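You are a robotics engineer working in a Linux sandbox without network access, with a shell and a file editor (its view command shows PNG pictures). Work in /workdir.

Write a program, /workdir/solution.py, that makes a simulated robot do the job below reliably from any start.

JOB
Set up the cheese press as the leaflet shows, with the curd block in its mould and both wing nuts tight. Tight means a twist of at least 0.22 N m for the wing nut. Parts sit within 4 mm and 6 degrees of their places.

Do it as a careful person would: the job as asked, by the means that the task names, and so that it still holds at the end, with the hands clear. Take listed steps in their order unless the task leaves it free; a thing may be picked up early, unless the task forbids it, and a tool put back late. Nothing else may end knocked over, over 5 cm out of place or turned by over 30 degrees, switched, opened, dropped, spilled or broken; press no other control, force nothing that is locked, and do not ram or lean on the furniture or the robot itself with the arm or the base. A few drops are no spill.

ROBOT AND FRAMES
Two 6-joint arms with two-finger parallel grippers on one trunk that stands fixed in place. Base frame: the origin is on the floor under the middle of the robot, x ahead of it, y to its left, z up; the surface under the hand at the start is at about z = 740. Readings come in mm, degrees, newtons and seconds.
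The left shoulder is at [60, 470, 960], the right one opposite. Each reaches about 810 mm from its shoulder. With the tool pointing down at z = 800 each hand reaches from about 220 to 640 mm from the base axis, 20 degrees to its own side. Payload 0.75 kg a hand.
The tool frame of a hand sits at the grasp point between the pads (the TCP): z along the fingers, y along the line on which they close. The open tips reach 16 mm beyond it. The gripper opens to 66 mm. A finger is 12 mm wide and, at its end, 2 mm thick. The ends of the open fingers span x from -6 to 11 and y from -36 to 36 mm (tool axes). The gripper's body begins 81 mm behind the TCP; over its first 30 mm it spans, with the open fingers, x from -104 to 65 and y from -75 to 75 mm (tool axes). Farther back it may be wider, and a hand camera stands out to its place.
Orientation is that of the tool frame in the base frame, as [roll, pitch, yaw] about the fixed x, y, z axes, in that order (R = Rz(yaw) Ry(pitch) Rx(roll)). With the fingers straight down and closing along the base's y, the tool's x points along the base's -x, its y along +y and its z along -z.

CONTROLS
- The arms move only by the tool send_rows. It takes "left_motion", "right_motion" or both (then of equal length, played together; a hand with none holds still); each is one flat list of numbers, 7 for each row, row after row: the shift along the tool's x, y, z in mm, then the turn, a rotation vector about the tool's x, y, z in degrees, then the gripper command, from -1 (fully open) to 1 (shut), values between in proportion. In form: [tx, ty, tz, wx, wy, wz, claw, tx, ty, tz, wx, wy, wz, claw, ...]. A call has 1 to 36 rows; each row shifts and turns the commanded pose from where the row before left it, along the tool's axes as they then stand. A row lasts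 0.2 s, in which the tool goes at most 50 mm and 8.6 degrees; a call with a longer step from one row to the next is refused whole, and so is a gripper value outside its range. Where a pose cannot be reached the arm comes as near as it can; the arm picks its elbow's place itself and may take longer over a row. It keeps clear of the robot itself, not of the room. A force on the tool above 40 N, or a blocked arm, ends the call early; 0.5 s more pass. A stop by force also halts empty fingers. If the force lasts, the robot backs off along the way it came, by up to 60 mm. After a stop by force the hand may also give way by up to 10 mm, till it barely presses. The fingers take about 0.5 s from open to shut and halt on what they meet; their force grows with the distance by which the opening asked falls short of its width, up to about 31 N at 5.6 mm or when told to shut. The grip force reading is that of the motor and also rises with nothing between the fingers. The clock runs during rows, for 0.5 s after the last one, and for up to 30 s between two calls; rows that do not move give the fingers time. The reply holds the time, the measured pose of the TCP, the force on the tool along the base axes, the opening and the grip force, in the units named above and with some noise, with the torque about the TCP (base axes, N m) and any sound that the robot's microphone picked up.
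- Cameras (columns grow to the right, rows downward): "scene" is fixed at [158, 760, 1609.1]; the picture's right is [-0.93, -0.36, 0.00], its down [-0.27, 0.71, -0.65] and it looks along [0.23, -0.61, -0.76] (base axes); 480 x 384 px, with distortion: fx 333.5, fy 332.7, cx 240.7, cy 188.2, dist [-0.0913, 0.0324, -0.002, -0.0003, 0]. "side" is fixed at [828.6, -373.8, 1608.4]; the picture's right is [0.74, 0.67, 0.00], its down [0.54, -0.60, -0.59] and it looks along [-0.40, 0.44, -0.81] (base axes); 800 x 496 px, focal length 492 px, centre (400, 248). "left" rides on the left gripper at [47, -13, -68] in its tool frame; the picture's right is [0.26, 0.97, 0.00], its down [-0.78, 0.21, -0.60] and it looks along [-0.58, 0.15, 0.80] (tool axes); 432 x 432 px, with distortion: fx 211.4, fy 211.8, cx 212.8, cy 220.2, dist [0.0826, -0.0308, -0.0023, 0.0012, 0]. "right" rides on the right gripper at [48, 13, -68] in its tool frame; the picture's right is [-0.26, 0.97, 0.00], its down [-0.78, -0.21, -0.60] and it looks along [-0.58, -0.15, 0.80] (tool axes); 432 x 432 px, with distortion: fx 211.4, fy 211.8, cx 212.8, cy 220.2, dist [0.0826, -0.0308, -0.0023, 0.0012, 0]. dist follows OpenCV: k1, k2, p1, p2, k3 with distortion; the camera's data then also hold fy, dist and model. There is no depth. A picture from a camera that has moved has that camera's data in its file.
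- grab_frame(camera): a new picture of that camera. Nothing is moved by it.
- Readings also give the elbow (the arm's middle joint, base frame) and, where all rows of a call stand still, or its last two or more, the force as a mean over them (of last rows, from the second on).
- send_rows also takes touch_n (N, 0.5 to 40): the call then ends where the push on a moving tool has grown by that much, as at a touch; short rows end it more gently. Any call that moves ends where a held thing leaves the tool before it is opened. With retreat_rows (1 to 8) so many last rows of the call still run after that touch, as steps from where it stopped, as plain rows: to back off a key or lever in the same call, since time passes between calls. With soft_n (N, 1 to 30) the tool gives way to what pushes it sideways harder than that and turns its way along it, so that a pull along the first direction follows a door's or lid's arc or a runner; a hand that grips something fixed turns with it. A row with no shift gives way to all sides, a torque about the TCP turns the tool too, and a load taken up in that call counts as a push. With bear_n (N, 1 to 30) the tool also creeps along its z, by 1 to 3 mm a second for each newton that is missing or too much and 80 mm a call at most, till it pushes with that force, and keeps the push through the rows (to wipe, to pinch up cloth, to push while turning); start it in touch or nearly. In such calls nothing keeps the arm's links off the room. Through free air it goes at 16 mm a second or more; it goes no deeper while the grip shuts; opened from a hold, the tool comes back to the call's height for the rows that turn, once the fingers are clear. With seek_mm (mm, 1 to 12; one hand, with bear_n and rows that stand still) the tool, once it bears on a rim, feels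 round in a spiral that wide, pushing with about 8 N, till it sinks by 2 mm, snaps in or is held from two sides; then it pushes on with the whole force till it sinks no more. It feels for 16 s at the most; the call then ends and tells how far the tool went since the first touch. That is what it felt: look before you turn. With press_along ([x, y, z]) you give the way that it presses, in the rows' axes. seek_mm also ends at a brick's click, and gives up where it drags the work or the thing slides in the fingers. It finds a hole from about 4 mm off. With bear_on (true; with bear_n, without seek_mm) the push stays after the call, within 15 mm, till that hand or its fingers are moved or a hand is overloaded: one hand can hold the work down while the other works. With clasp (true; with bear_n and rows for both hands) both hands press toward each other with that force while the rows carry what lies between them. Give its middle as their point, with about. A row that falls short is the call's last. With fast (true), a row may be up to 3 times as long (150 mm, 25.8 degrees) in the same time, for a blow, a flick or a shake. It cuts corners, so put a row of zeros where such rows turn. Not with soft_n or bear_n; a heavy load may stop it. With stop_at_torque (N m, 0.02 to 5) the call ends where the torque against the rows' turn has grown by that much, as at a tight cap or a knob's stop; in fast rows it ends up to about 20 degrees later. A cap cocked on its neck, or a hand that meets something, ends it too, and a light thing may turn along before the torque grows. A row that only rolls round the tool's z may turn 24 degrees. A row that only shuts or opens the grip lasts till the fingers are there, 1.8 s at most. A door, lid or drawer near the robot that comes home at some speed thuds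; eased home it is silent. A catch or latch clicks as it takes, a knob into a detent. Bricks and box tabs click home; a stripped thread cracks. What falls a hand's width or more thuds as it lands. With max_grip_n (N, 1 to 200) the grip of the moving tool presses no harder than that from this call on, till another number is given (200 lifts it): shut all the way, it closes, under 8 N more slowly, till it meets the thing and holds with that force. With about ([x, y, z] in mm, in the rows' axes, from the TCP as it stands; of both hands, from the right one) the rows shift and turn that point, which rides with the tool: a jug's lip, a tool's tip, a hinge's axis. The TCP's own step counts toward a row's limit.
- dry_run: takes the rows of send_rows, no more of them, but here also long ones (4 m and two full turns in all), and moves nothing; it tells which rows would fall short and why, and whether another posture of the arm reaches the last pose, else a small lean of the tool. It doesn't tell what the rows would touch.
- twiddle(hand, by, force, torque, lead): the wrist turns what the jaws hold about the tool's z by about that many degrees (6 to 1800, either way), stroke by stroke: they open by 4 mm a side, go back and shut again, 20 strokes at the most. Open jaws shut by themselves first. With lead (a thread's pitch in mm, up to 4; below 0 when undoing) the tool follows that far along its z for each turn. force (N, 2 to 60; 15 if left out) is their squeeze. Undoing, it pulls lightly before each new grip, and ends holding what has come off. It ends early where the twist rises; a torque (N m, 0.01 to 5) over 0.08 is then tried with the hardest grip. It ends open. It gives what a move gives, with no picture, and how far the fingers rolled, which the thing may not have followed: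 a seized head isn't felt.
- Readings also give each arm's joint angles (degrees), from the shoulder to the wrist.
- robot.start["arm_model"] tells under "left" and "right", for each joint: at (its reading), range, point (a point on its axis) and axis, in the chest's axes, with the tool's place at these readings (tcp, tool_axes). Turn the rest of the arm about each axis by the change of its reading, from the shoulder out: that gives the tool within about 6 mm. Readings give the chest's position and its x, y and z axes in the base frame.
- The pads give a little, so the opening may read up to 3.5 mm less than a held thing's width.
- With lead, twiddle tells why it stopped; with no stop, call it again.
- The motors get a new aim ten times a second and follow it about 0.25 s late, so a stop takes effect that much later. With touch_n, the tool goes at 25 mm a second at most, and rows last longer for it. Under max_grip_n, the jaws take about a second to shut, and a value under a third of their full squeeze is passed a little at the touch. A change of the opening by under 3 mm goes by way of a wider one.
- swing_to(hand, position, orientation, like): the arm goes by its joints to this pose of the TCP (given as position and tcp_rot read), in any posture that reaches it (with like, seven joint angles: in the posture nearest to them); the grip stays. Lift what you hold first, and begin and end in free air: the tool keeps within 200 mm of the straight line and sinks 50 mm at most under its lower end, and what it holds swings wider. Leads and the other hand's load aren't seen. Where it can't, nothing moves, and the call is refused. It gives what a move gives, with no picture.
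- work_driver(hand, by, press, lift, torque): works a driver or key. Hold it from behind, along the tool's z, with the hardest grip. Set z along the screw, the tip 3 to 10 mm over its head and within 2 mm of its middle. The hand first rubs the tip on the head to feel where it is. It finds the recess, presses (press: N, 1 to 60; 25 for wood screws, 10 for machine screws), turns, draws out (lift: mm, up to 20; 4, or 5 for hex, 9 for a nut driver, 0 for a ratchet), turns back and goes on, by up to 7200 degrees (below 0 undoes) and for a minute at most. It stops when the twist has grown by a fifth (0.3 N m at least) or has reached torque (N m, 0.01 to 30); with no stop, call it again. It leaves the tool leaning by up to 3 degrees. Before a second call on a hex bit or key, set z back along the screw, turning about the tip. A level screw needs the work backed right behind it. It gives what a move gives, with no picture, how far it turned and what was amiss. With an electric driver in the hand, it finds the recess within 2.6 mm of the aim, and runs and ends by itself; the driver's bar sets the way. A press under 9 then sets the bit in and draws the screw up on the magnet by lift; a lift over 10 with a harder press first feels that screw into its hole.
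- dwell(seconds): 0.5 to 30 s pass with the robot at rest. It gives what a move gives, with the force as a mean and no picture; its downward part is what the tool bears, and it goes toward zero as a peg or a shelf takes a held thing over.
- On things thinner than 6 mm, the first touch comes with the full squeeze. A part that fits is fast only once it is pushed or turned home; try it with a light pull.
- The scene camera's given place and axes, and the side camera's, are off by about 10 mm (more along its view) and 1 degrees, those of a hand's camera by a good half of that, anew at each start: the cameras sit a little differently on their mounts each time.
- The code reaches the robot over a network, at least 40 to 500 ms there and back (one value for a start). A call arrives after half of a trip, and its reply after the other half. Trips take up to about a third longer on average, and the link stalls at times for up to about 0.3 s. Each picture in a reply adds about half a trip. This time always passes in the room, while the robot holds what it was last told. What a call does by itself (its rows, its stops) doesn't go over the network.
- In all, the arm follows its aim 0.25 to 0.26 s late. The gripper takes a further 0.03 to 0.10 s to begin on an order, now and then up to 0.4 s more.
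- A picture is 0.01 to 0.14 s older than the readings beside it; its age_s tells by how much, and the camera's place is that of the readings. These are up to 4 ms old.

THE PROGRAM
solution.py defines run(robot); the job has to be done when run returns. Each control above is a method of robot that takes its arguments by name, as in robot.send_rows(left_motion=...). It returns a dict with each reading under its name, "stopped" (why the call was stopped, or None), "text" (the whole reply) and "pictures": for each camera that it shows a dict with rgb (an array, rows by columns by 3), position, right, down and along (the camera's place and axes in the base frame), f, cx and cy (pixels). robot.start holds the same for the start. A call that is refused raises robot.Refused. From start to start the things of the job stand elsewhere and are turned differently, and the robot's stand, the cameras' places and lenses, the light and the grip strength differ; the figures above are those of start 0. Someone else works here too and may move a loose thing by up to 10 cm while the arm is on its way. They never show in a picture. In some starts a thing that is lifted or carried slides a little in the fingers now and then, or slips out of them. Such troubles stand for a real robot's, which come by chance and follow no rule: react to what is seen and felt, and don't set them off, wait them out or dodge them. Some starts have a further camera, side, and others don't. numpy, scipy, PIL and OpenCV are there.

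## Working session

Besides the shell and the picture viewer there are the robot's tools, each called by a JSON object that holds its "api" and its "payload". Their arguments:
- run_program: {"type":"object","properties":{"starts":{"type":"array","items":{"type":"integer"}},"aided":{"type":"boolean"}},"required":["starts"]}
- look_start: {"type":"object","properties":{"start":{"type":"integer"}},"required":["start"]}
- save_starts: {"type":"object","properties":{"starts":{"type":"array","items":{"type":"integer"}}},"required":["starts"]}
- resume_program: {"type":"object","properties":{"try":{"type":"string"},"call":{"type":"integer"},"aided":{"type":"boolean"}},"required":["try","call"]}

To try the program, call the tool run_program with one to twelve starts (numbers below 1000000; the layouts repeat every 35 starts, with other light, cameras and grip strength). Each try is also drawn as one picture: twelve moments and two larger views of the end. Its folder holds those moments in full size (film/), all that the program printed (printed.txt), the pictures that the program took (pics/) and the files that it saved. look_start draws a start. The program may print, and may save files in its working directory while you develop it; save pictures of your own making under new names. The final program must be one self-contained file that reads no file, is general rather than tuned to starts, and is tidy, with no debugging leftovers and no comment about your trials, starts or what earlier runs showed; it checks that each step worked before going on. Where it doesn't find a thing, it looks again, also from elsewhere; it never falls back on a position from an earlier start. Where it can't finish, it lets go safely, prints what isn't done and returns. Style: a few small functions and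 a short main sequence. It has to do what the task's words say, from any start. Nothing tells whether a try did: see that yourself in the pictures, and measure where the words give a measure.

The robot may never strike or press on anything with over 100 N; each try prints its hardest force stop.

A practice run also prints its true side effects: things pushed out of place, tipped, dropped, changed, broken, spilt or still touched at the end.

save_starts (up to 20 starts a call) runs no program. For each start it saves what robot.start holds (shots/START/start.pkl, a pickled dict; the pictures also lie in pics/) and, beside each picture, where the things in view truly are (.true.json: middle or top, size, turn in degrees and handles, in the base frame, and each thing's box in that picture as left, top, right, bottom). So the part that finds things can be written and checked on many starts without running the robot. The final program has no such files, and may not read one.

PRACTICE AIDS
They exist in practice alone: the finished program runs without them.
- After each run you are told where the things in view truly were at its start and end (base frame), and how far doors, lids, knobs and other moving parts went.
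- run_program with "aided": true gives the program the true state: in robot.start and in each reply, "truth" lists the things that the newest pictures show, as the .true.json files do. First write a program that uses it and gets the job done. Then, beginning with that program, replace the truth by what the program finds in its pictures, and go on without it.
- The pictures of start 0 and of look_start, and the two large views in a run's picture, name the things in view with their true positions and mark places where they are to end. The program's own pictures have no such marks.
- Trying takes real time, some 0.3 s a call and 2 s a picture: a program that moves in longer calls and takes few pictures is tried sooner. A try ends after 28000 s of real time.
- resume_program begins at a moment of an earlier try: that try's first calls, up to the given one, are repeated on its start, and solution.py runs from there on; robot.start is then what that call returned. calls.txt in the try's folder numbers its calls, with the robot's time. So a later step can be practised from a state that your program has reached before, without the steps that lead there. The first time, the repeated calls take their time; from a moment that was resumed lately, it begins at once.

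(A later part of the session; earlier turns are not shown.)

```bash
cd /workdir; cat src/d_arm.py src/e_scene.py
```

```text
# ---------------------------------------------------------------- the arms

OPEN, CRUISE = 66.0, 990.0
SAG, FRICTION = np.array([(0, -0.85, -0.55, 0, 0, 0), (0.15, 0.68, 0.4, 0.12, 0.15, 0.16)])
LOWEST, HIGHEST = np.array([[-120, -150, 9, -150, 11, -172], [120, -8, 150, 150, 122, 172]])


class Mishap(Exception):
    """Something went otherwise than planned. The step is tried again after a fresh look."""


class Stuck(Exception):
    """The job cannot go on."""


class Arm:
    """`joints` are as read and `offset` makes them true. The motors' `aim` leads them by `sag` and by friction."""

    def __init__(self, robot, side):
        self.robot, self.side, self.sign = robot, side, 1 if side == "left" else -1
        model = robot.start["arm_model"][side]
        chest = frame(robot.start["chest position"], np.transpose(robot.start["chest axes"]))
        points = apply(chest, [model["point"][1], model["point"][3], model["point"][5], model["tcp"]])
        self.shoulder, self.links = points[0], norm(np.diff(points, axis=0), axis=1)
        self.offset, self.way, self.sag = np.zeros(6), np.zeros(6), np.array(SAG)
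        self.opening, self.least_width, self.aligned = OPEN, -math.inf, False
        self.read(robot.start)
        self.aim = self.goal = self.joints
        picture = robot.start["pictures"][side]
        self.nominal = inv(self.pose) @ camera_pose(picture)
        self.mount = find_mount(picture, self.nominal, self.width)

    def forward(self, q):
        upper, fore, last = self.links
        return (shift(*self.shoulder) @ turn("z", q[0]) @ turn("y", q[1]) @ shift(upper) @ turn("y", q[2]) @ shift(fore)
                @ turn("x", q[3]) @ turn("y", q[4]) @ turn("x", q[5]) @ shift(last) @ turn("y", 90))

    def inverse(self, pose):
        upper, fore, last = self.links
        x, y, z = pose[:3, 3] - last * pose[:3, 2] - self.shoulder
        span = math.hypot(x, y, z)
        bend = math.acos(min((span ** 2 - upper ** 2 - fore ** 2) / (2 * upper * fore), 1))
        pitch = -math.asin(z / span) - math.atan2(fore * math.sin(bend), upper + fore * math.cos(bend))
        arm = np.degrees([math.atan2(y, x), pitch, bend])
        m = (turn("z", arm[0]) @ turn("y", arm[1] + arm[2])).T @ pose @ turn("y", -90)
        return np.r_[arm, np.degrees([math.atan2(m[1, 0], -m[2, 0]), math.acos(m[0, 0]), math.atan2(m[0, 1], m[0, 2])])]

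    def true_pose(self, joints):
        return self.forward(joints + self.offset)

    @property
    def pose(self):
        return self.true_pose(self.joints)

    @property
    def lag(self):
        return norm((self.true_pose(self.goal) - self.pose)[:3, 3])

    def solve(self, pose):
        return self.inverse(pose) - self.offset

    def slack(self, pose):
        """Degrees between the joints at this pose and the nearest limit. A nearly straight elbow is unsteady and counts less."""
        joints = self.solve(pose)
        return min(((joints - LOWEST) / (1, 1, 2, 1, 1, 1)).min(), (HIGHEST - joints).min())

    def bearing(self, spot):
        return heading(spot[:2] - self.shoulder[:2])

    def read(self, reply):
        self.stopped = bool(reply["stopped"]) or "out of reach" in reply["text"]
        self.width, self.posture = reply[self.side + "_grip_width"], reply[self.side + "_joint angles"]
        self.force, self.torque = reply[self.side + "_wrist_force"], reply[self.side + "_wrist_torque"]
        axes = Rotation.from_euler("xyz", reply[self.side + "_tcp_rot"], degrees=True).as_matrix()
        self.joints = self.inverse(frame(reply[self.side + "_position"], axes))

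    def steps(self, aim, count):
        poses = [self.forward(q) for q in np.linspace(self.aim, aim, count + 1)]
        return np.array([untwist(inv(a) @ b) for a, b in zip(poses, poses[1:])])

    def send(self, aims, pace=7.8, **options):
        """Plays the joint aims as rows. False if the robot stopped early."""
        rows = []
        for aim in aims:
            steps = self.steps(aim, 6)
            count = math.ceil(6 * max(norm(steps[:, :3], axis=1).max() / 44, norm(steps[:, 3:], axis=1).max() / pace, 0.01))
            rows += [[*step, 1 - 2 * self.opening / OPEN] for step in self.steps(aim, count).round(6).tolist()]
            self.aim = aim
        for i in range(0, len(rows), 36):
            self.read(self.robot.send_rows(**{self.side + "_motion": sum(rows[i:i + 36], [])}, **options))
            if self.stopped:
                self.aim, self.goal, self.way, self.aligned = self.joints, self.joints, np.zeros(6), False
            if self.width < self.least_width:
                self.least_width = -math.inf
                raise Mishap("the part has left the fingers")
            if self.stopped:
                return False
        return True

    def steer(self, goals, free=True, **options):
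        """Goes through joint goals, leading each joint against its friction. In free air it learns the sag."""
        aims = []
        for goal in goals:
            self.way = np.where(abs(goal - self.goal) > 0.02, np.sign(goal - self.goal), self.way)
            self.goal = goal
            aims.append(goal + self.sag + FRICTION * self.way)
        arrived = self.send(aims, **options)
        if free:
            self.sag = np.clip(self.sag + 0.4 * np.clip(self.goal - self.joints, -1, 1), -2.5, 2.5)
            if not arrived or self.lag > 18:
                self.aim, self.goal, self.aligned = self.joints + self.sag * arrived, self.joints, False
                raise Mishap("the arm was held up")
        return arrived

    def trace(self, poses, start):
        """Joint goals along the poses. A rolling joint stops at its end instead of going round the other way."""
        return np.clip(np.unwrap([start, *map(self.solve, poses)], period=360, axis=0), -173, 173)

    def follow(self, poses, free=True, **options):
        return self.steer(self.trace(poses, self.joints)[1:], free, **options)

    def move(self, pose, pace=40.0, free=True, **options):
        return self.follow(line(self.pose, pose, pace), free, **options)

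    def settle(self, pose, tolerance=0.5):
        """Comes down to the pose, then trims the waist and the wrist until the tool is plumb with it."""
        if self.pose[2, 3] > pose[2, 3] + 14:
            self.move(shift(z=10) @ pose, 10)
        self.sink(pose)
        self.trim(pose, tolerance)

    def trim(self, pose, tolerance):
        sag = self.sag.copy()
        for _ in range(7):
            error = (pose - self.pose)[:2, 3]
            if norm(error) < tolerance:
                return
            slopes = [(self.true_pose(self.joints + step) - self.pose)[:2, 3] for step in np.eye(6)[[0, 4]]]
            self.sag[[0, 4]] += np.clip(np.linalg.solve(np.transpose(slopes), error), -0.3, 0.3)
            self.steer([self.goal], free=False)
        if norm(error) > 2:
            self.sag = sag

    def roll(self, angle, **options):
        """Turns the last joint alone, and returns the angle that it made."""
        before, step = self.joints[5], np.eye(6)[5] * angle
        self.goal = self.goal + step
        self.send([self.aim + step], **options)
        return self.joints[5] - before

    def ease(self):
        """Stops pressing on whatever the tool has met."""
        if self.lag > 2.5:
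            self.move(shift(z=0.3) @ self.pose, free=False)

    def sink(self, pose):
        """Goes straight down to the pose or until something bears the tool. Returns the height that is left."""
        height = self.pose[2, 3] - pose[2, 3]
        while 1 < (left := self.pose[2, 3] - pose[2, 3]) < height + 7:
            steps = height - np.linspace(0, min(0.7 * left + 0.3, 6), 4)[1:]
            height = steps[-1]
            if not self.follow([shift(z=z) @ pose for z in steps], free=False):
                break
        return self.pose[2, 3] - pose[2, 3]

    def wriggle(self, pose):
        """Sinks to the pose. Where the tool catches, it circles under light pressure. True if it gets there."""
        for radius in (2.5, 4, 5.5, 3, 4.5):
            if (height := self.sink(pose)) < 5:
                return True
            self.follow([shift(*apply(turn("z", 40 * i), (radius * min(i / 4, 1, 5 - i / 4), 0, height - 4)) + pose[:3, 3])
                         @ turn("z", radius / 7 * math.sin(i * 0.47)) @ frame((0, 0, 0), pose[:3, :3]) for i in range(1, 21)], free=False)
        return self.sink(pose) < 5

    def lift(self, height, pace=20.0):
        self.move(self.above(self.pose, self.pose[2, 3] + height), pace)

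    def above(self, pose, height=CRUISE):
        """The pose raised to a height, and drawn in as far as the reach asks for."""
        pose = shift(z=max(height - pose[2, 3], 0)) @ pose
        inward = shift(*apply(turn("z", self.bearing(pose[:2, 3])), (-4, 0, 0)))
        for _ in range(60):
            joints = self.solve(pose)
            if joints[2] > LOWEST[2] + 6 and (joints < HIGHEST - 1)[[1, 4]].all():
                break
            pose = inward @ pose
        return pose

    def align(self):
        """Rows count from the robot's own command, which is unknown at first and after a stop. A swing sets it outright."""
        self.move(self.above(self.pose), free=False)
        pose = self.forward(self.aim)
        with suppress(self.robot.Refused):
            self.read(self.robot.swing_to(hand=self.side, position=pose[:3, 3].tolist(), like=self.posture,
                                          orientation=Rotation.from_matrix(pose[:3, :3]).as_euler("xyz", degrees=True).tolist()))
            self.aligned = True

    def travel(self, pose):
        """Up, across at cruising height, and down."""
        if not self.aligned:
            self.align()
        up = self.trace(line(self.pose, self.above(self.pose)), self.joints)
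        down = self.trace(line(pose, self.above(pose)), self.solve(pose))
        self.steer([*up[1:], *down[::-1]])

    def park(self):
        self.travel(flat(260, 480 * self.sign, 0, 1020) @ downward())

    def grip(self, opening, **options):
        self.opening = opening
        self.send([self.aim], **options)

    def look(self):
        picture = self.robot.grab_frame(camera=self.side)["pictures"][self.side]
        view = View(picture)
        view.pose = self.mount
        view.cover(Shape(fingers(self.width), step=50), np.eye(4))
        self.joints = self.inverse(camera_pose(picture) @ inv(self.nominal))
        view.arm, view.joints, view.pose = self, self.joints, self.pose @ self.mount
        return view

# ---------------------------------------------------------------- finding the parts

LEVEL, ROUGH, TILTED = (10, 10, 1.5, 0.7, 0.7, 6), (15, 15, 15, 4, 4, 6), (10, 10, 8, 10, 10, 6)
SCATTER = np.random.default_rng(0).normal(size=(48, 6)) * np.resize((1, 1, 0.4), (48, 1))


class Part:
    def __init__(self, kind, pose):
        self.kind, self.shape, self.pose = kind, SHAPES[kind], pose
        self.seat = self.hold = None
        self.sightings, self.failed, self.doubtful, self.missed = [], [], False, np.zeros(2)

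    @property
    def spot(self):
        return self.pose[:2, 3]

    @property
    def upset(self):
        return tilt(self.pose[:, 2]) > 25


def solids(parts, but=None):
    return [(part.shape, part.pose) for part in parts if part is not but]


def gap(shape, pose, others):
    """The least distance from a shape to the others; below zero where they overlap."""
    least = 99.0
    for other, place in others:
        if norm(pose[:3, 3] - place[:3, 3]) < shape.radius + other.radius + 50:
            relative = inv(place) @ pose
            least = min(least, other.distances(apply(relative, shape.probes)).min(),
                        shape.distances(apply(inv(relative), other.probes)).min())
    return least


def sight(view, kind, pose, spread, others, prior=None):
    """Fits a part in a view, and scores the fit by its edges and colour."""
    shape = SHAPES[kind]
    spans = (8, 6, 4, 3, 2, 2) if shape.radius > 40 else (4, 3, 2, 2)
    found = view.fit(shape, pose, spread, others, prior, spans)
    return found._replace(quality=found.quality * view.agreement(kind, found.pose, others))


def search(view, kind, pose, spread, others):
    """The best of several fits that start round about the pose."""
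    best = sight(view, kind, pose, spread, others)
    for step in SCATTER[:12 if kind == "base" else None] * np.minimum(spread, SHAPES[kind].radius / 5 * np.repeat((1, 9), 3)):
        if best.quality > 0.5 + 0.15 * (kind != "base"):
            break
        best = max(best, sight(view, kind, best.pose @ twist(step), spread, others, pose), key=lambda found: found.quality)
    return best


def find(views, kind, known, count=1, spread=LEVEL):
    """The `count` best supported parts of a kind that lie on the table, clear of the known ones."""
    others, seen = solids(known), []
    spread = np.maximum(spread, TILTED) if kind == "curd" else spread
    for view in views:
        taken = np.zeros(view.blind.shape, np.uint8)
        for part in known:
            taken |= cv2.dilate(view.silhouette(part.shape, part.pose), np.ones((3, 3)))
        in_front = [(part.shape, part.pose) for part in known if part.kind in ("base", "mould", "curd")]
        for guess in view.guesses(kind, TABLE + 6 * (kind == "curd"), taken, count + 2):
            found = sight(view, kind, guess, spread, in_front)
            if found.quality > 0.27 and found.share > 0.2 and (taken & view.mask(kind) == 0).any():
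                seen.append((view, found))
    parts = []
    while seen and len(parts) < count:
        weights = np.array([(s.quality - 0.15) * s.share for _, s in seen])
        spots = np.array([s.pose[:2, 3] for _, s in seen])
        distances = norm(spots[:, None] - spots, axis=2)
        near = distances < 12 + 3 * spread[2] * (kind != "curd") + SHAPES[kind].radius / 15
        best = (near @ weights + weights).argmax()
        part = Part(kind, seen[best][1].pose)
        closest = {seen[i][0]: seen[i][1] for i in np.argsort(weights) if near[best, i]}
        if gap(part.shape, part.pose, others + solids(parts)) > -10 and not behind_leaflet(part.pose, known):
            part.sightings = [(view, inv(view.pose) @ s.pose, s.information) for view, s in closest.items() if s.share > 0.4 or kind == "leaflet"]
            parts.append(part)
        seen = [s for s, distance in zip(seen, distances[best]) if distance > 15]
    return parts


def behind_leaflet(pose, known):
    places = [apply(inv(other.pose), pose[:3, 3]) for other in known if other.kind == "leaflet"]
    return any(abs(x) < 230 and y > -96 for x, y, _ in places)


def calibrate(arms, parts):
    """Finds the joint offsets with which all sightings of each part agree and the parts lie flat on the table."""
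    size = 6 * (len(arms) + len(parts))
    for tolerance in (60, 20, 8, 4, 3, 3):
        matrix, pull = np.zeros((size, size)), np.zeros(size)
        matrix[:12, :12], pull[:12] = np.eye(12) / 9, -np.concatenate([arm.offset for arm in arms]) / 9
        for i, part in enumerate(parts):
            own = np.arange(6) + 6 * (len(arms) + i)
            level = flat(*part.spot, heading(part.pose[:, 0]))
            stiffness = np.array((99, 99, 10, 15, 15, 99) if part.kind in ("curd", "leaflet") else (99, 99, 0.4, 0.2, 0.2, 99)) ** -2.0
            matrix[own, own] += stiffness
            pull[own] -= stiffness * untwist(inv(level) @ part.pose)
            for view, local, information in part.sightings:
                arm = view.arm
                poses = [arm.true_pose(view.joints + nudge) @ arm.mount @ local for nudge in np.eye(7, 6, -1) * 0.01]
                half_turn = turn("z", 0 if poses[0][:3, 0] @ part.pose[:3, 0] > 0 else 180)
                errors = np.array([untwist(inv(pose) @ part.pose @ half_turn) for pose in poses])
                slopes = np.zeros((6, size))
                slopes[:, np.arange(6) + 6 * arms.index(arm)] = (errors[1:] - errors[0]).T * 100
                slopes[:, own] = np.kron(np.eye(2), half_turn[:3, :3])
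                weight = inv(2 * inv(information + 1e-4 * np.eye(6)) + np.diag(np.repeat((0.7, 0.25), 3) ** 2))
                weight /= 1 + errors[0] @ weight @ errors[0] / tolerance ** 2
                matrix += slopes.T @ weight @ slopes
                pull -= slopes.T @ weight @ errors[0]
        steps = np.linalg.solve(matrix, pull).reshape(-1, 6)
        for arm, step in zip(arms, steps):
            arm.offset += step
        for part, step in zip(parts, steps[len(arms):]):
            part.pose = part.pose @ twist(step)
```

```bash
cd /workdir; cat src/f_plan.py src/e_hunt.py
```

```text
# ---------------------------------------------------------------- planning

STATION = flat(337, -47, 128)
BACK, PUSH = shift(z=-50), 75
ONE_WAY_UP = ("block", "nut")
Fit = namedtuple("Fit", "width height offset seat entry drop", defaults=[0])
FITS = {"grid": Fit(58, 11, 28, 35, 57, 10), "mould": Fit(58, 36, 28, 47, 57), "curd": Fit(46, 36, 20, 47, 97, 26),
        "block": Fit(22, 29, 14, 87, 97), "bar": Fit(36, 11, 0, 127, ROD_TOP),
        "sleeve": Fit(21, 12, 0, 145, ROD_TOP), "nut": Fit(18, 11, 0, 165, ROD_TOP, 3)}
# Further grips, for parts that lie awkwardly: the cost, the width, where the pads are, and their turn about x and about z.
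AWKWARD = {"grid": [(5, 59, (0, 0, 6), 12, 0), (7, 59, (0, 2, 1.5), 24, 0)],
           "mould": [(5, 3.3, (0, 27.35, 42), 0, 0), (5, 3.4, (50.35, 0, 42), 0, 90), (5, 3.4, (50.35, 0, 42), 0, -90)],
           "curd": [(7, 60, (0, -1, 21.5), 40, 0), (3, 40, (0, -20, 20), 90, 0)],
           "block": [(5, 48, (0, 0, 9), 0, 0), (3, 12.6, (0, -21, 6.3), 90, 0)],
           "bar": [(x * x / 500, 36.1, (x, 0, 11), 0, 0) for x in (30, -30, 55, -55, 80, -80)] + [(3, 18, (0, -15, 9), 90, 0)],
           "sleeve": [],
           "nut": [(4, 18, (0, 0, 11), 0, 25), (7, 4, (-18, 0, 17), 0, 0), (5.5, 46, (0, 0, 17), 0, 90),
                   (7, 46.1, (0, 5, 15), 0, 90), (7, 46.1, (0, -5, 15), 0, 90)]}
Carry = namedtuple("Carry", "cost arm source approach hold width opening goal", defaults=[None] * 7)
Tow = namedtuple("Tow", "cost arm tools track")


def symmetries(kind):
    return [turn("z", yaw) for yaw in range(0, 360, 30 if kind == "sleeve" else 180)]


@lru_cache(None)
def holds(kind):
    """Ways to hold a part, the plainest first: the cost, the width, and in the part's frame the tool before and after it shuts.

    Meeting a part askew lends the arm more reach; the pads straighten a tall part, or a nut's wing."""
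    fit, ways = FITS[kind], []
    plain = shift(z=fit.height)
    grips = [(0, fit.width, plain, plain), (3, fit.width + 0.1, *[shift(z=3) @ plain] * 2)]
    grips += [(5, fit.width, plain @ turn("x", angle), plain) for angle in (10, -10) if fit.height > 20]
    for (cost, width, (x, y, z), roll, yaw), side in product(AWKWARD[kind], (1, -1) if kind != "bar" else (1,)):
        place = shift(x, y * side, z) @ turn("x", roll * side) @ turn("z", yaw * side)
        grips += [(cost, width, place @ turn("z", angle), place) for angle in ((0, 30 * side) if width == 4 else (0,))]
    steepest = 160 if kind in ONE_WAY_UP else 100
    for (cost, width, before, after), lean in product(grips, (*range(-steepest, steepest + 1, 10), 15, 45, -45, 75, -75)):
        for offset in {*np.linspace(-fit.offset, fit.offset, 9 if width == fit.width else 5)}:
            tool = shift(offset) @ downward(lean) @ shift(-3, 0, -8)
            price = cost + (lean / 35) ** 2 + (offset / 25) ** 2 + 8 * (kind == "nut" and landing_tilt(kind, after @ tool) > 45)
            ways.append((price, width, before @ tool, after @ tool))
    return sorted(ways, key=lambda way: way[0])


def equivalents(part):
    """The poses in which a part fills the same space."""
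    flips = [np.eye(4)] + [shift(z=part.shape.corners[:, 2].max()) @ turn("x", 180)] * (part.kind not in ONE_WAY_UP)
    return [part.pose @ flip @ yaw for flip in flips for yaw in symmetries(part.kind)]


def landing_tilt(kind, hold):
    """A part held from its side is left on its edge, so that it falls upright. A nut that would fall back is laid on its hub."""
    angle = max(tilt(-hold[:, 2]) - 50 + 5 * np.sign(hold[2, 0].round(1)), 0.45 * abs(90 - tilt(hold[:, 1])))
    return max(angle, 88) if kind == "nut" and angle > 27 else angle


def landing(kind, hold):
    """The tool over the spot where it lets go."""
    pose = righting(hold, landing_tilt(kind, hold))
    tool = shift(z=-apply(pose, SHAPES[kind].corners)[:, 2].min()) @ pose @ hold
    return shift(z=max(-tip_height(tool), 0)) @ tool


def tip_height(tool, opening=0):
    return apply(tool, np.vstack(fingers(opening)))[:, 2].min()


def strain(arm, tools, opening, others):
    """The cost of having the hand at these poses: it grows near joint limits and obstacles, and is infinite beyond them."""
    slack, room = min(map(arm.slack, tools)), math.inf
    if slack < 1.5 or apply(tools[0], hand(opening).corners)[:, 2].min() < TABLE - 2:
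        return math.inf
    for tool in tools:
        if (room := min(room, gap(hand(opening), tool, others + [PLATFORM]))) < 1:
            return math.inf
    return max(10 - slack, 0) ** 2 / 25 + max(12 - room, 0) ** 2 / 25 + 4 * max(3 - room, 0)


def pickups(arms, part, others):
    """The ways in which a hand can take the part, roughly the best first. Grips that have failed on it come later."""
    ways = [(cost + (tilt(-(source @ hold)[:, 2]) / 35) ** 2 + 4 * part.failed.count(width), source, width, approach, hold)
            for (cost, width, approach, hold), source in product(holds(part.kind), equivalents(part)) if source[2] @ hold[:, 2] < -0.6]
    for (cost, source, width, approach, hold), arm in product(sorted(ways, key=lambda way: way[0]), arms):
        tool = source @ approach
        if arm.slack(tool) > 1.5 and gap(hand(width), tool, others) > -1:
            extra, opening = min((strain(arm, [tool, tool @ BACK], opening, others) + penalty, opening)
                                 for opening, penalty in {min(width + 12, OPEN): 1, min(width + 26, OPEN): 0}.items())
            if extra < math.inf and gap(hand(opening), tool, solids([part])) > 1:
                yield Carry(cost + extra + 2 * max(TABLE + 1 - tip_height(tool, opening), 0), arm, source, approach, hold, width, opening)


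def seat_on(base, kind, side):
    """Where a part belongs: in the middle of the base, or on the rod to the robot's left (side 1) or right (-1)."""
    return base @ shift((kind in ("sleeve", "nut")) * side * ROD * np.sign(base[1, 0]), 0, FITS[kind].seat)


def seating(arm, kind, hold, seat, others):
    """The cost of setting a part on its seat in this hold, and the way round in which it is least."""
    fit, options = FITS[kind], [(math.inf, None)]
    if tilt(-hold[:, 2]) < (2 if kind == "nut" else 52):
        for goal in [seat @ yaw for yaw in symmetries("sleeve" if kind == "nut" else kind)]:
            tools = [shift(z=z) @ goal @ hold for z in (max(fit.drop, 5), fit.entry - fit.seat + 40)]
            cost = abs(arm.solve(tools[0])[5] + 130 * (kind == "nut")) / 150
            if cost < min(option[0] for option in options):
                options.append((cost + strain(arm, tools, loosened(kind), others), goal))
    return min(options, key=lambda option: option[0])


def plan_seating(arms, part, seat, others):
    """The best way to carry a part straight to its seat, or None."""
    best = Carry(math.inf)
    for pickup in pickups(arms, part, others):
        if pickup.cost > best.cost + 2 or part.upset:
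            break
        cost, goal = seating(pickup.arm, part.kind, pickup.hold, seat, others)
        if pickup.cost + cost < best.cost and pickup.width == FITS[part.kind].width:
            best = pickup._replace(cost=pickup.cost + cost, goal=goal)
    return best if best.arm else None


def plan_taker(arms, part, base, side):
    """The arm that had best seat a part, and its hold."""
    seat, ways = seat_on(base, part.kind, side), []
    for arm, (cost, *_, hold) in product(arms, holds(part.kind)):
        cost += norm(arm.shoulder[:2] - part.spot) / 25
        if cost < min((way.cost for way in ways), default=math.inf):
            ways.append(Carry(cost + seating(arm, part.kind, hold, seat, [(SHAPES["base"], base)])[0], arm, hold=hold))
    return min(ways, key=lambda way: way.cost)


def loosened(kind):
    return min(FITS[kind].width + 10, OPEN)


def plan_shift(arms, part, taker, others, taboo):
    """The best way to take a part to a free place that suits its taker, or None."""
    ways = sorted(islice(pickups(arms, part, others), 16), key=lambda way: way.cost)[:8]
    return plan_landing(ways, part, taker, others, taboo) if ways else None


def plan_landing(ways, part, taker, others, taboo):
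    goals, shoulder = [], taker.arm.shoulder[:2]
    landings = [(way, landing(part.kind, way.hold)) for way in ways]
    for x, y, yaw in product(range(240, 601, 30), range(-520, 581, 30), (0, 45, -45, 90)):
        goal = flat(x, y, heading((x, y) - shoulder) + yaw)
        price = max(abs(norm((x, y) - shoulder) - 400) - 80, 0) / 25 + norm((x, y) - part.spot) / 150 + abs(yaw) / 90
        goals.append((price + 8 * np.random.random() * part.upset, goal))
    best = Carry(math.inf)
    for price, goal in sorted(goals, key=lambda pair: pair[0]):
        if price + ways[0].cost > best.cost:
            break
        places = [goal @ yaw for yaw in symmetries(part.kind)]
        options = [(way, place, place @ tool) for way, tool in landings for place in places if way.arm.slack(place @ tool) > 5]
        if not options or (room := gap(part.shape, goal, others + taboo + [PLATFORM])) < 20:
            continue
        price += max(50 - room, 0) / 10 + min(strain(taker.arm, [max((place @ taker.hold for place in places), key=taker.arm.slack)], 50, others), 15)
        for way, place, tool in options:
            cost = price + way.cost + abs(way.arm.solve(tool)[5]) / 200
            if cost < best.cost:
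                cost += strain(way.arm, [tool, shift(z=50) @ tool], min(way.width + 12, OPEN), others)
                best = min(best, way._replace(cost=cost, goal=place), key=lambda way: way.cost)
    return best if best.arm else None


def plan_push(arms, part, others):
    """The arm, and the poses between which its shut fingertips slide a part to a handier place, from behind it or else from on top."""
    points, pushes = apply(part.pose, part.shape.points), []
    for arm, swing in product(arms, range(0, 360, 30)):
        back = turn("z", arm.bearing(part.spot) + swing)
        slid = [shift(*-k * PUSH * back[:3, 0]) @ part.pose for k in (0.3, 1)]
        price = abs(norm(slid[1][:2, 3] - arm.shoulder[:2]) - 400) / 20 + np.random.random() * len(part.failed)
        price += sum(min(max(15 - gap(part.shape, pose, others + [PLATFORM]), 0), 40) for pose in slid) / 6
        x, y, z = apply(inv(back), points).T
        for aside, beyond, lean in product((0, 0.2, -0.2, 0.4, -0.4), (22, 10, -8), range(-20, 51, 10)):
            line_y = (y.min() + y.max()) / 2 + aside * np.ptp(y)
            spot = apply(back, (x[abs(y - line_y) < 4].max() + beyond, line_y, max(z.min(), TABLE) + 3))
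            start, end = [flat(*(spot - k * PUSH * back[:3, 0])[:2], arm.bearing(spot), spot[2])
                          @ downward(lean - 12 * k * (lean > 20)) @ shift(-9, 0, -15) for k in (0, 1)]
            if beyond > 0 or part.kind != "mould":
                pushes.append((price + 6 * abs(aside) + abs(lean) / 15 + 3 * (beyond < 0) - beyond / 15, arm, start, end))
    best = math.inf, None, None, None
    for cost, arm, start, end in sorted(pushes, key=lambda push: push[0]):
        if cost < best[0]:
            cost += strain(arm, [start, shift(z=60) @ start, end], 0, others)
            best = min(best, (cost, arm, start, end), key=lambda push: push[0])
    return best[1:]


def rods(pose):
    return apply(pose, [(ROD, 0, 0), (-ROD, 0, 0)])[:, :2]


def plan_tow(arms, front, rear, goal, swing):
    """Pulls the rod at `front` to the goal, straight or swinging round the other rod, which trails behind."""
    a, b = complex(*front - rear), complex(*goal - rear)
    spots = [rear + (z.real, z.imag) for z in (a * (b / a) ** k if swing else a + (b - a) * k for k in np.linspace(0, 1, 13))]
    track = []
    for spot in spots:
        rear = spot + (rear - spot) * 2 * ROD / norm(rear - spot)
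        track.append(flat(*(spot + rear) / 2, heading(spot - rear)))
    for lean, arm in product((25, 30, 35, 40, 45), arms):
        tools = [flat(*spot, arm.bearing(spot), TABLE + 110) @ downward(lean) @ shift(-3) for spot in spots]
        if min(min(arm.slack(tool), arm.slack(shift(z=85) @ tool)) for tool in tools) > 8:
            return Tow(lean / 10 + norm(goal - front) / 100, arm, tools, track)
    return Tow(50, None, None, track)


def plan_tows(arms, base, others):
    """The one or two pulls that bring the base to the station with the least in their way."""
    plans = []
    for (front, rear), (near, far) in product(permutations(rods(base.pose)), permutations(rods(STATION))):
        tows = [plan_tow(arms, front, rear, near, norm(rear - far) < 30)]
        held, trailed = rods(tows[0].track[-1])
        if norm(trailed - far) > 12:
            tows.append(plan_tow(arms, trailed, held, far, True))
        track = [(base.shape, pose) for tow in tows for pose in tow.track[2::2]]
        blocking = [part for part in others if gap(part.shape, part.pose, track) < 18]
        cost = sum(tow.cost for tow in tows) + sum(3 if part.kind in FITS else 30 for part in blocking)
        cost += 30 * (min(apply(pose, base.shape.corners)[:, 0].min() for _, pose in track) < 185)
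        if tows[0].arm and norm(front - near) > 8:
            plans.append((cost, tows[0], track, [part for part in blocking if part.kind in FITS]))
    if not plans:
        raise Stuck("the base is out of reach")
    return min(plans, key=lambda plan: plan[0])[1:]

# ---------------------------------------------------------------- finding a part that may lie anyhow

PLATFORM = Shape([box(60, 1300, 0, 92, 145)], step=40), shift(z=TABLE)
RODLESS = Shape([solid for solid in SHAPES["base"].solids if solid[:, 2].max() < ROD_TOP], step=9)


def clues(view, kind, others):
    """Per pixel: the doubled direction of edges that no known part accounts for, and whether the colour is the part's."""
    dx, dy = [cv2.Sobel(view.features, cv2.CV_32F, *order, scale=1 / 8) for order in ((1, 0), (0, 1))]
    colour = view.mask(kind)
    fresh = cv2.dilate(colour, np.ones((5, 5))) & (cv2.dilate(view.blind, np.ones((5, 5))) == 0)
    for shape, pose in others:
        for pixel in view.outline(shape, pose, [other for other in others if other[1] is not pose])[1].round().astype(int):
            cv2.circle(fresh, pixel.tolist(), 2, 0, -1)
        if shape in (SHAPES["leaflet"], PLATFORM[0]):
            fresh[cv2.dilate(view.silhouette(shape, pose), np.ones((7, 7))) > 0] = 0
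    weight = fresh / ((dx ** 2 + dy ** 2).sum(2) + 0.05 ** 2)
    return np.dstack([(dx ** 2 - dy ** 2).sum(2) * weight, 2 * (dx * dy).sum(2) * weight, (colour - 0.5) * (1 - view.blind) / 4]).astype(np.float32)


def rate(shape, poses, maps):
    """How well the shape's outline follows the clues of all views, for each of many poses."""
    index = np.linspace(0, len(shape.points) - 1, 70).astype(int)
    points, tangents, left, right = [values[index] @ poses[:, :3, :3].transpose(0, 2, 1)
                                     for values in (shape.points, shape.tangents, shape.left, shape.right)]
    points, total = points + poses[:, None, :3, 3], 0
    for view, clue in maps.items():
        facing = sum(((view.pose[:3, 3] - points) * side).sum(2) > 0 for side in (left, right))
        pixels = view.project(points)
        u, v = (view.project(points + tangents) - pixels).transpose(2, 0, 1)
        cos, sin, _ = sample(clue, pixels).transpose(2, 0, 1)
        edge = ((v * v - u * u) * cos - 2 * u * v * sin) / (u * u + v * v + 1e-9)
        colour = sample(clue, view.project(points - 1.5 * (left + right)))[..., 2]
        weights = np.array((0, 1, 0.4))[facing] * np.hypot(u, v)
        total += (weights * (edge + colour)).sum(1) / (weights.sum(1) + 1e-9)
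    return total / len(maps)


def overlaps(shape, poses, others):
    """How deep the shape reaches into the others, for each of many poses."""
    probes, depths = shape.probes[np.linspace(0, len(shape.probes) - 1, 30).astype(int)], np.zeros(len(poses))
    for other, place in others:
        near = other.distances(apply(inv(place), poses[:, :3, 3])) < shape.radius
        local = inv(place) @ poses[near]
        points = probes @ local[:, :3, :3].transpose(0, 2, 1) + local[:, None, :3, 3]
        depths[near] = np.maximum(depths[near], -other.distances(points.reshape(-1, 3)).reshape(-1, 30).min(1))
    return depths


def bottoms(shape, poses):
    """How far above the table the shape ends."""
    return (poses[..., 2, :3] @ shape.corners.T).min(-1) + poses[..., 2, 3] - TABLE


def nudged(shape, poses, steps):
    """The poses, shifted and turned about the shape's middle by steps in the base's axes."""
    poses, middles = poses.copy(), poses[:, :3] @ (*shape.middle, 1)
    poses[:, :3, :3] = Rotation.from_rotvec(steps[:, 3:], degrees=True).as_matrix() @ poses[:, :3, :3]
    poses[:, :3, 3] = middles + steps[:, :3] - poses[:, :3, :3] @ shape.middle
    return poses


def rested(shape, pose):
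    """The pose tipped onto its lowest face, and set on the table if that is near."""
    down = min(shape.faces @ pose[:3, :3].T, key=lambda normal: normal[2])
    pose = nudged(shape, pose[None], np.r_[0, 0, 0, np.cross(down, (0, 0, -1)) * tilt(-down) / (norm(down[:2]) + 1e-9)][None])[0]
    return shift(z=-bottoms(shape, pose) * (bottoms(shape, pose) < 10)) @ pose


def draw_lots(weights, count):
    return np.random.choice(weights.size, count, p=weights.ravel() / weights.sum(dtype=float))


def strew(shape, maps, others, raised):
    """Poses on one of the shape's faces, thickest where the views agree on clues: on the table, or raised near other things."""
    heat = {view: cv2.GaussianBlur(norm(clue[..., :2], axis=2), (0, 0), 2 + shape.radius / 8) * (clue[..., 2] > 0) + 1e-9 for view, clue in maps.items()}
    attitudes = np.array([turn("y", -tilt(-down)) @ turn("z", -heading(-down)) @ shift(*-shape.middle) for down in shape.faces])
    count = 18000 // len(maps) * len(maps)
    poses = nudged(shape, attitudes[draw_lots(shape.areas, count)], np.random.random((count, 1)) * (0, 0, 0, 0, 0, 360))
    z = raised * np.random.choice((30, 70, 170), count) * np.random.random(count) - bottoms(shape, poses)
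    spots = np.vstack([view.ground(np.c_[np.unravel_index(draw_lots(heat[view], len(heights)), heat[view].shape)[::-1]], heights)
                       for view, heights in zip(maps, z.reshape(len(maps), -1, 1))])
    poses[:, :3, 3] += np.c_[spots[:, :2], z]
    room = np.min([other.distances(apply(inv(place), spots)) for other, place in others], axis=0)
    possible = (spots[:, 0] > 150) & (spots[:, 0] < 860) & (abs(spots[:, 1]) < 650) & (room < shape.radius / 2 + 10 if raised else room > 3)
    votes = sum(np.sqrt(sample(heat[view], view.project(spots[None]))[0]) for view in maps) ** 3
    return poses[np.unique(draw_lots(votes * (possible + 1e-9), 8000))]


def jumble(shape, seats):
    """Poses of a part that has fallen on or into its seat."""
    poses = np.repeat(seats, 4000 // len(seats), axis=0)
    steps = np.random.normal(size=(len(poses), 6)) * (5, 10, 0, 50, 10, 6) * np.random.random((len(poses), 1)) ** 0.5
    steps[:, 2] = np.random.uniform(-3, 42, len(poses))
    return nudged(shape, poses, (steps.reshape(-1, 2, 3) @ seats[0][:3, :3].T).reshape(-1, 6))


def softened(maps, mm):
    sigmas = [mm * view.focal[0] / max(view.pose[2, 3] - TABLE - 20, 100) for view in maps]
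    return {view: cv2.GaussianBlur(clue, (0, 0), sigma) * np.float32((sigma, sigma, 1)) for (view, clue), sigma in zip(maps.items(), sigmas)}


def distinct(shape, poses):
    kept = []
    for pose in poses:
        if all(shape.distances(apply(inv(other) @ pose, shape.corners)).max() > 4 for other in kept):
            kept.append(pose)
    return kept


def climb(shape, poses, maps, others, free):
    """Lets the best poses wander towards ever sharper clues, along the table or freely, and returns a few distinct ones."""
    for count, rounds, grain in ((800, 0, 1), (120, 0, 1), (60, 10, 1), (30, 15, 0.7), (20, 20, 0.5), (20, 20, 0.3)):
        mm = max(grain * (2.5 + shape.radius / 20), 1.5)
        trials, scores, soft = poses, np.full(len(poses), -np.inf), softened(maps, mm)
        sizes = mm * np.repeat((0.6, 40 / shape.corners[:, 1:].max()), 3) * (1, 1, free, free, free, 1)
        for _ in range(rounds + 1):
            rated = rate(shape, trials, soft) - 0.03 * np.maximum(overlaps(shape, trials, others if count < 800 else []) - 2, 0)
            poses[rated > scores], scores = trials[rated > scores], np.maximum(rated, scores)
            trials = nudged(shape, poses, np.random.normal(size=(len(poses), 6)) * sizes)
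            trials[:, 2, 3] -= np.minimum(bottoms(shape, trials), 0)
        poses = poses[np.argsort(-scores)[:count]]
    return distinct(shape, poses)[:3]


def examine(views, kind, pose, others, lying):
    """Fits a pose to all views in turn, and scores it by edges and colour."""
    shape = SHAPES[kind]
    for spans, view in product(((4, 3), (3, 2), (2,)), views):
        pose = view.fit(shape, rested(shape, pose) if lying else pose, (2, 2, 2, 3, 3, 3), others, spans=spans).pose
    pose = rested(shape, pose) if lying else pose
    seen = {view: view.fit(shape, pose, np.full(6, 0.7), others, spans=(3, 2)) for view in views}
    score = sum(found.quality * found.share * max(view.agreement(kind, found.pose, others), 0) ** 0.5 for view, found in seen.items())
    return score / (sum(found.share for found in seen.values()) + 0.6), pose


def hunt(views, part, known, seats, hints):
    """Scores and poses for a part in any attitude, the best first. They count for less where it would not stay."""
    shape, others, found = part.shape, solids(known) + [PLATFORM], []
    firm = [(RODLESS if other is SHAPES["base"] else other, pose) for other, pose in others]
    alike = solids(other for other in known if other.kind in ("leaflet", part.kind))
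    maps = {view: clues(view, part.kind, others) for view in views}
    free = [*hints, *climb(shape, strew(shape, maps, others, True), maps, firm, True), *climb(shape, jumble(shape, seats), maps, firm, True)]
    level = [*seats, *climb(shape, strew(shape, maps, others, False), maps, firm, False), *(rested(shape, pose) for pose in free)]
    for lying, poses in ((True, level), (False, free)):
        for score, pose in (examine(views, part.kind, pose, others, lying) for pose in distinct(shape, poses)):
            hovering = 0 if lying and bottoms(shape, pose) < 1 else min(gap(shape, pose, others), 12)
            flaws = np.array((-gap(shape, pose, firm), -bottoms(shape, pose), hovering, 18 - gap(shape, pose, alike)))
            score += 0.3 * rate(shape, pose[None], softened(maps, 2))[0] - 0.06 * (not lying) - 0.03 * np.maximum(flaws - 3, 0).sum()
            found.append((score - behind_leaflet(pose, known), pose))
    return sorted(found, key=lambda pair: -pair[0])
```

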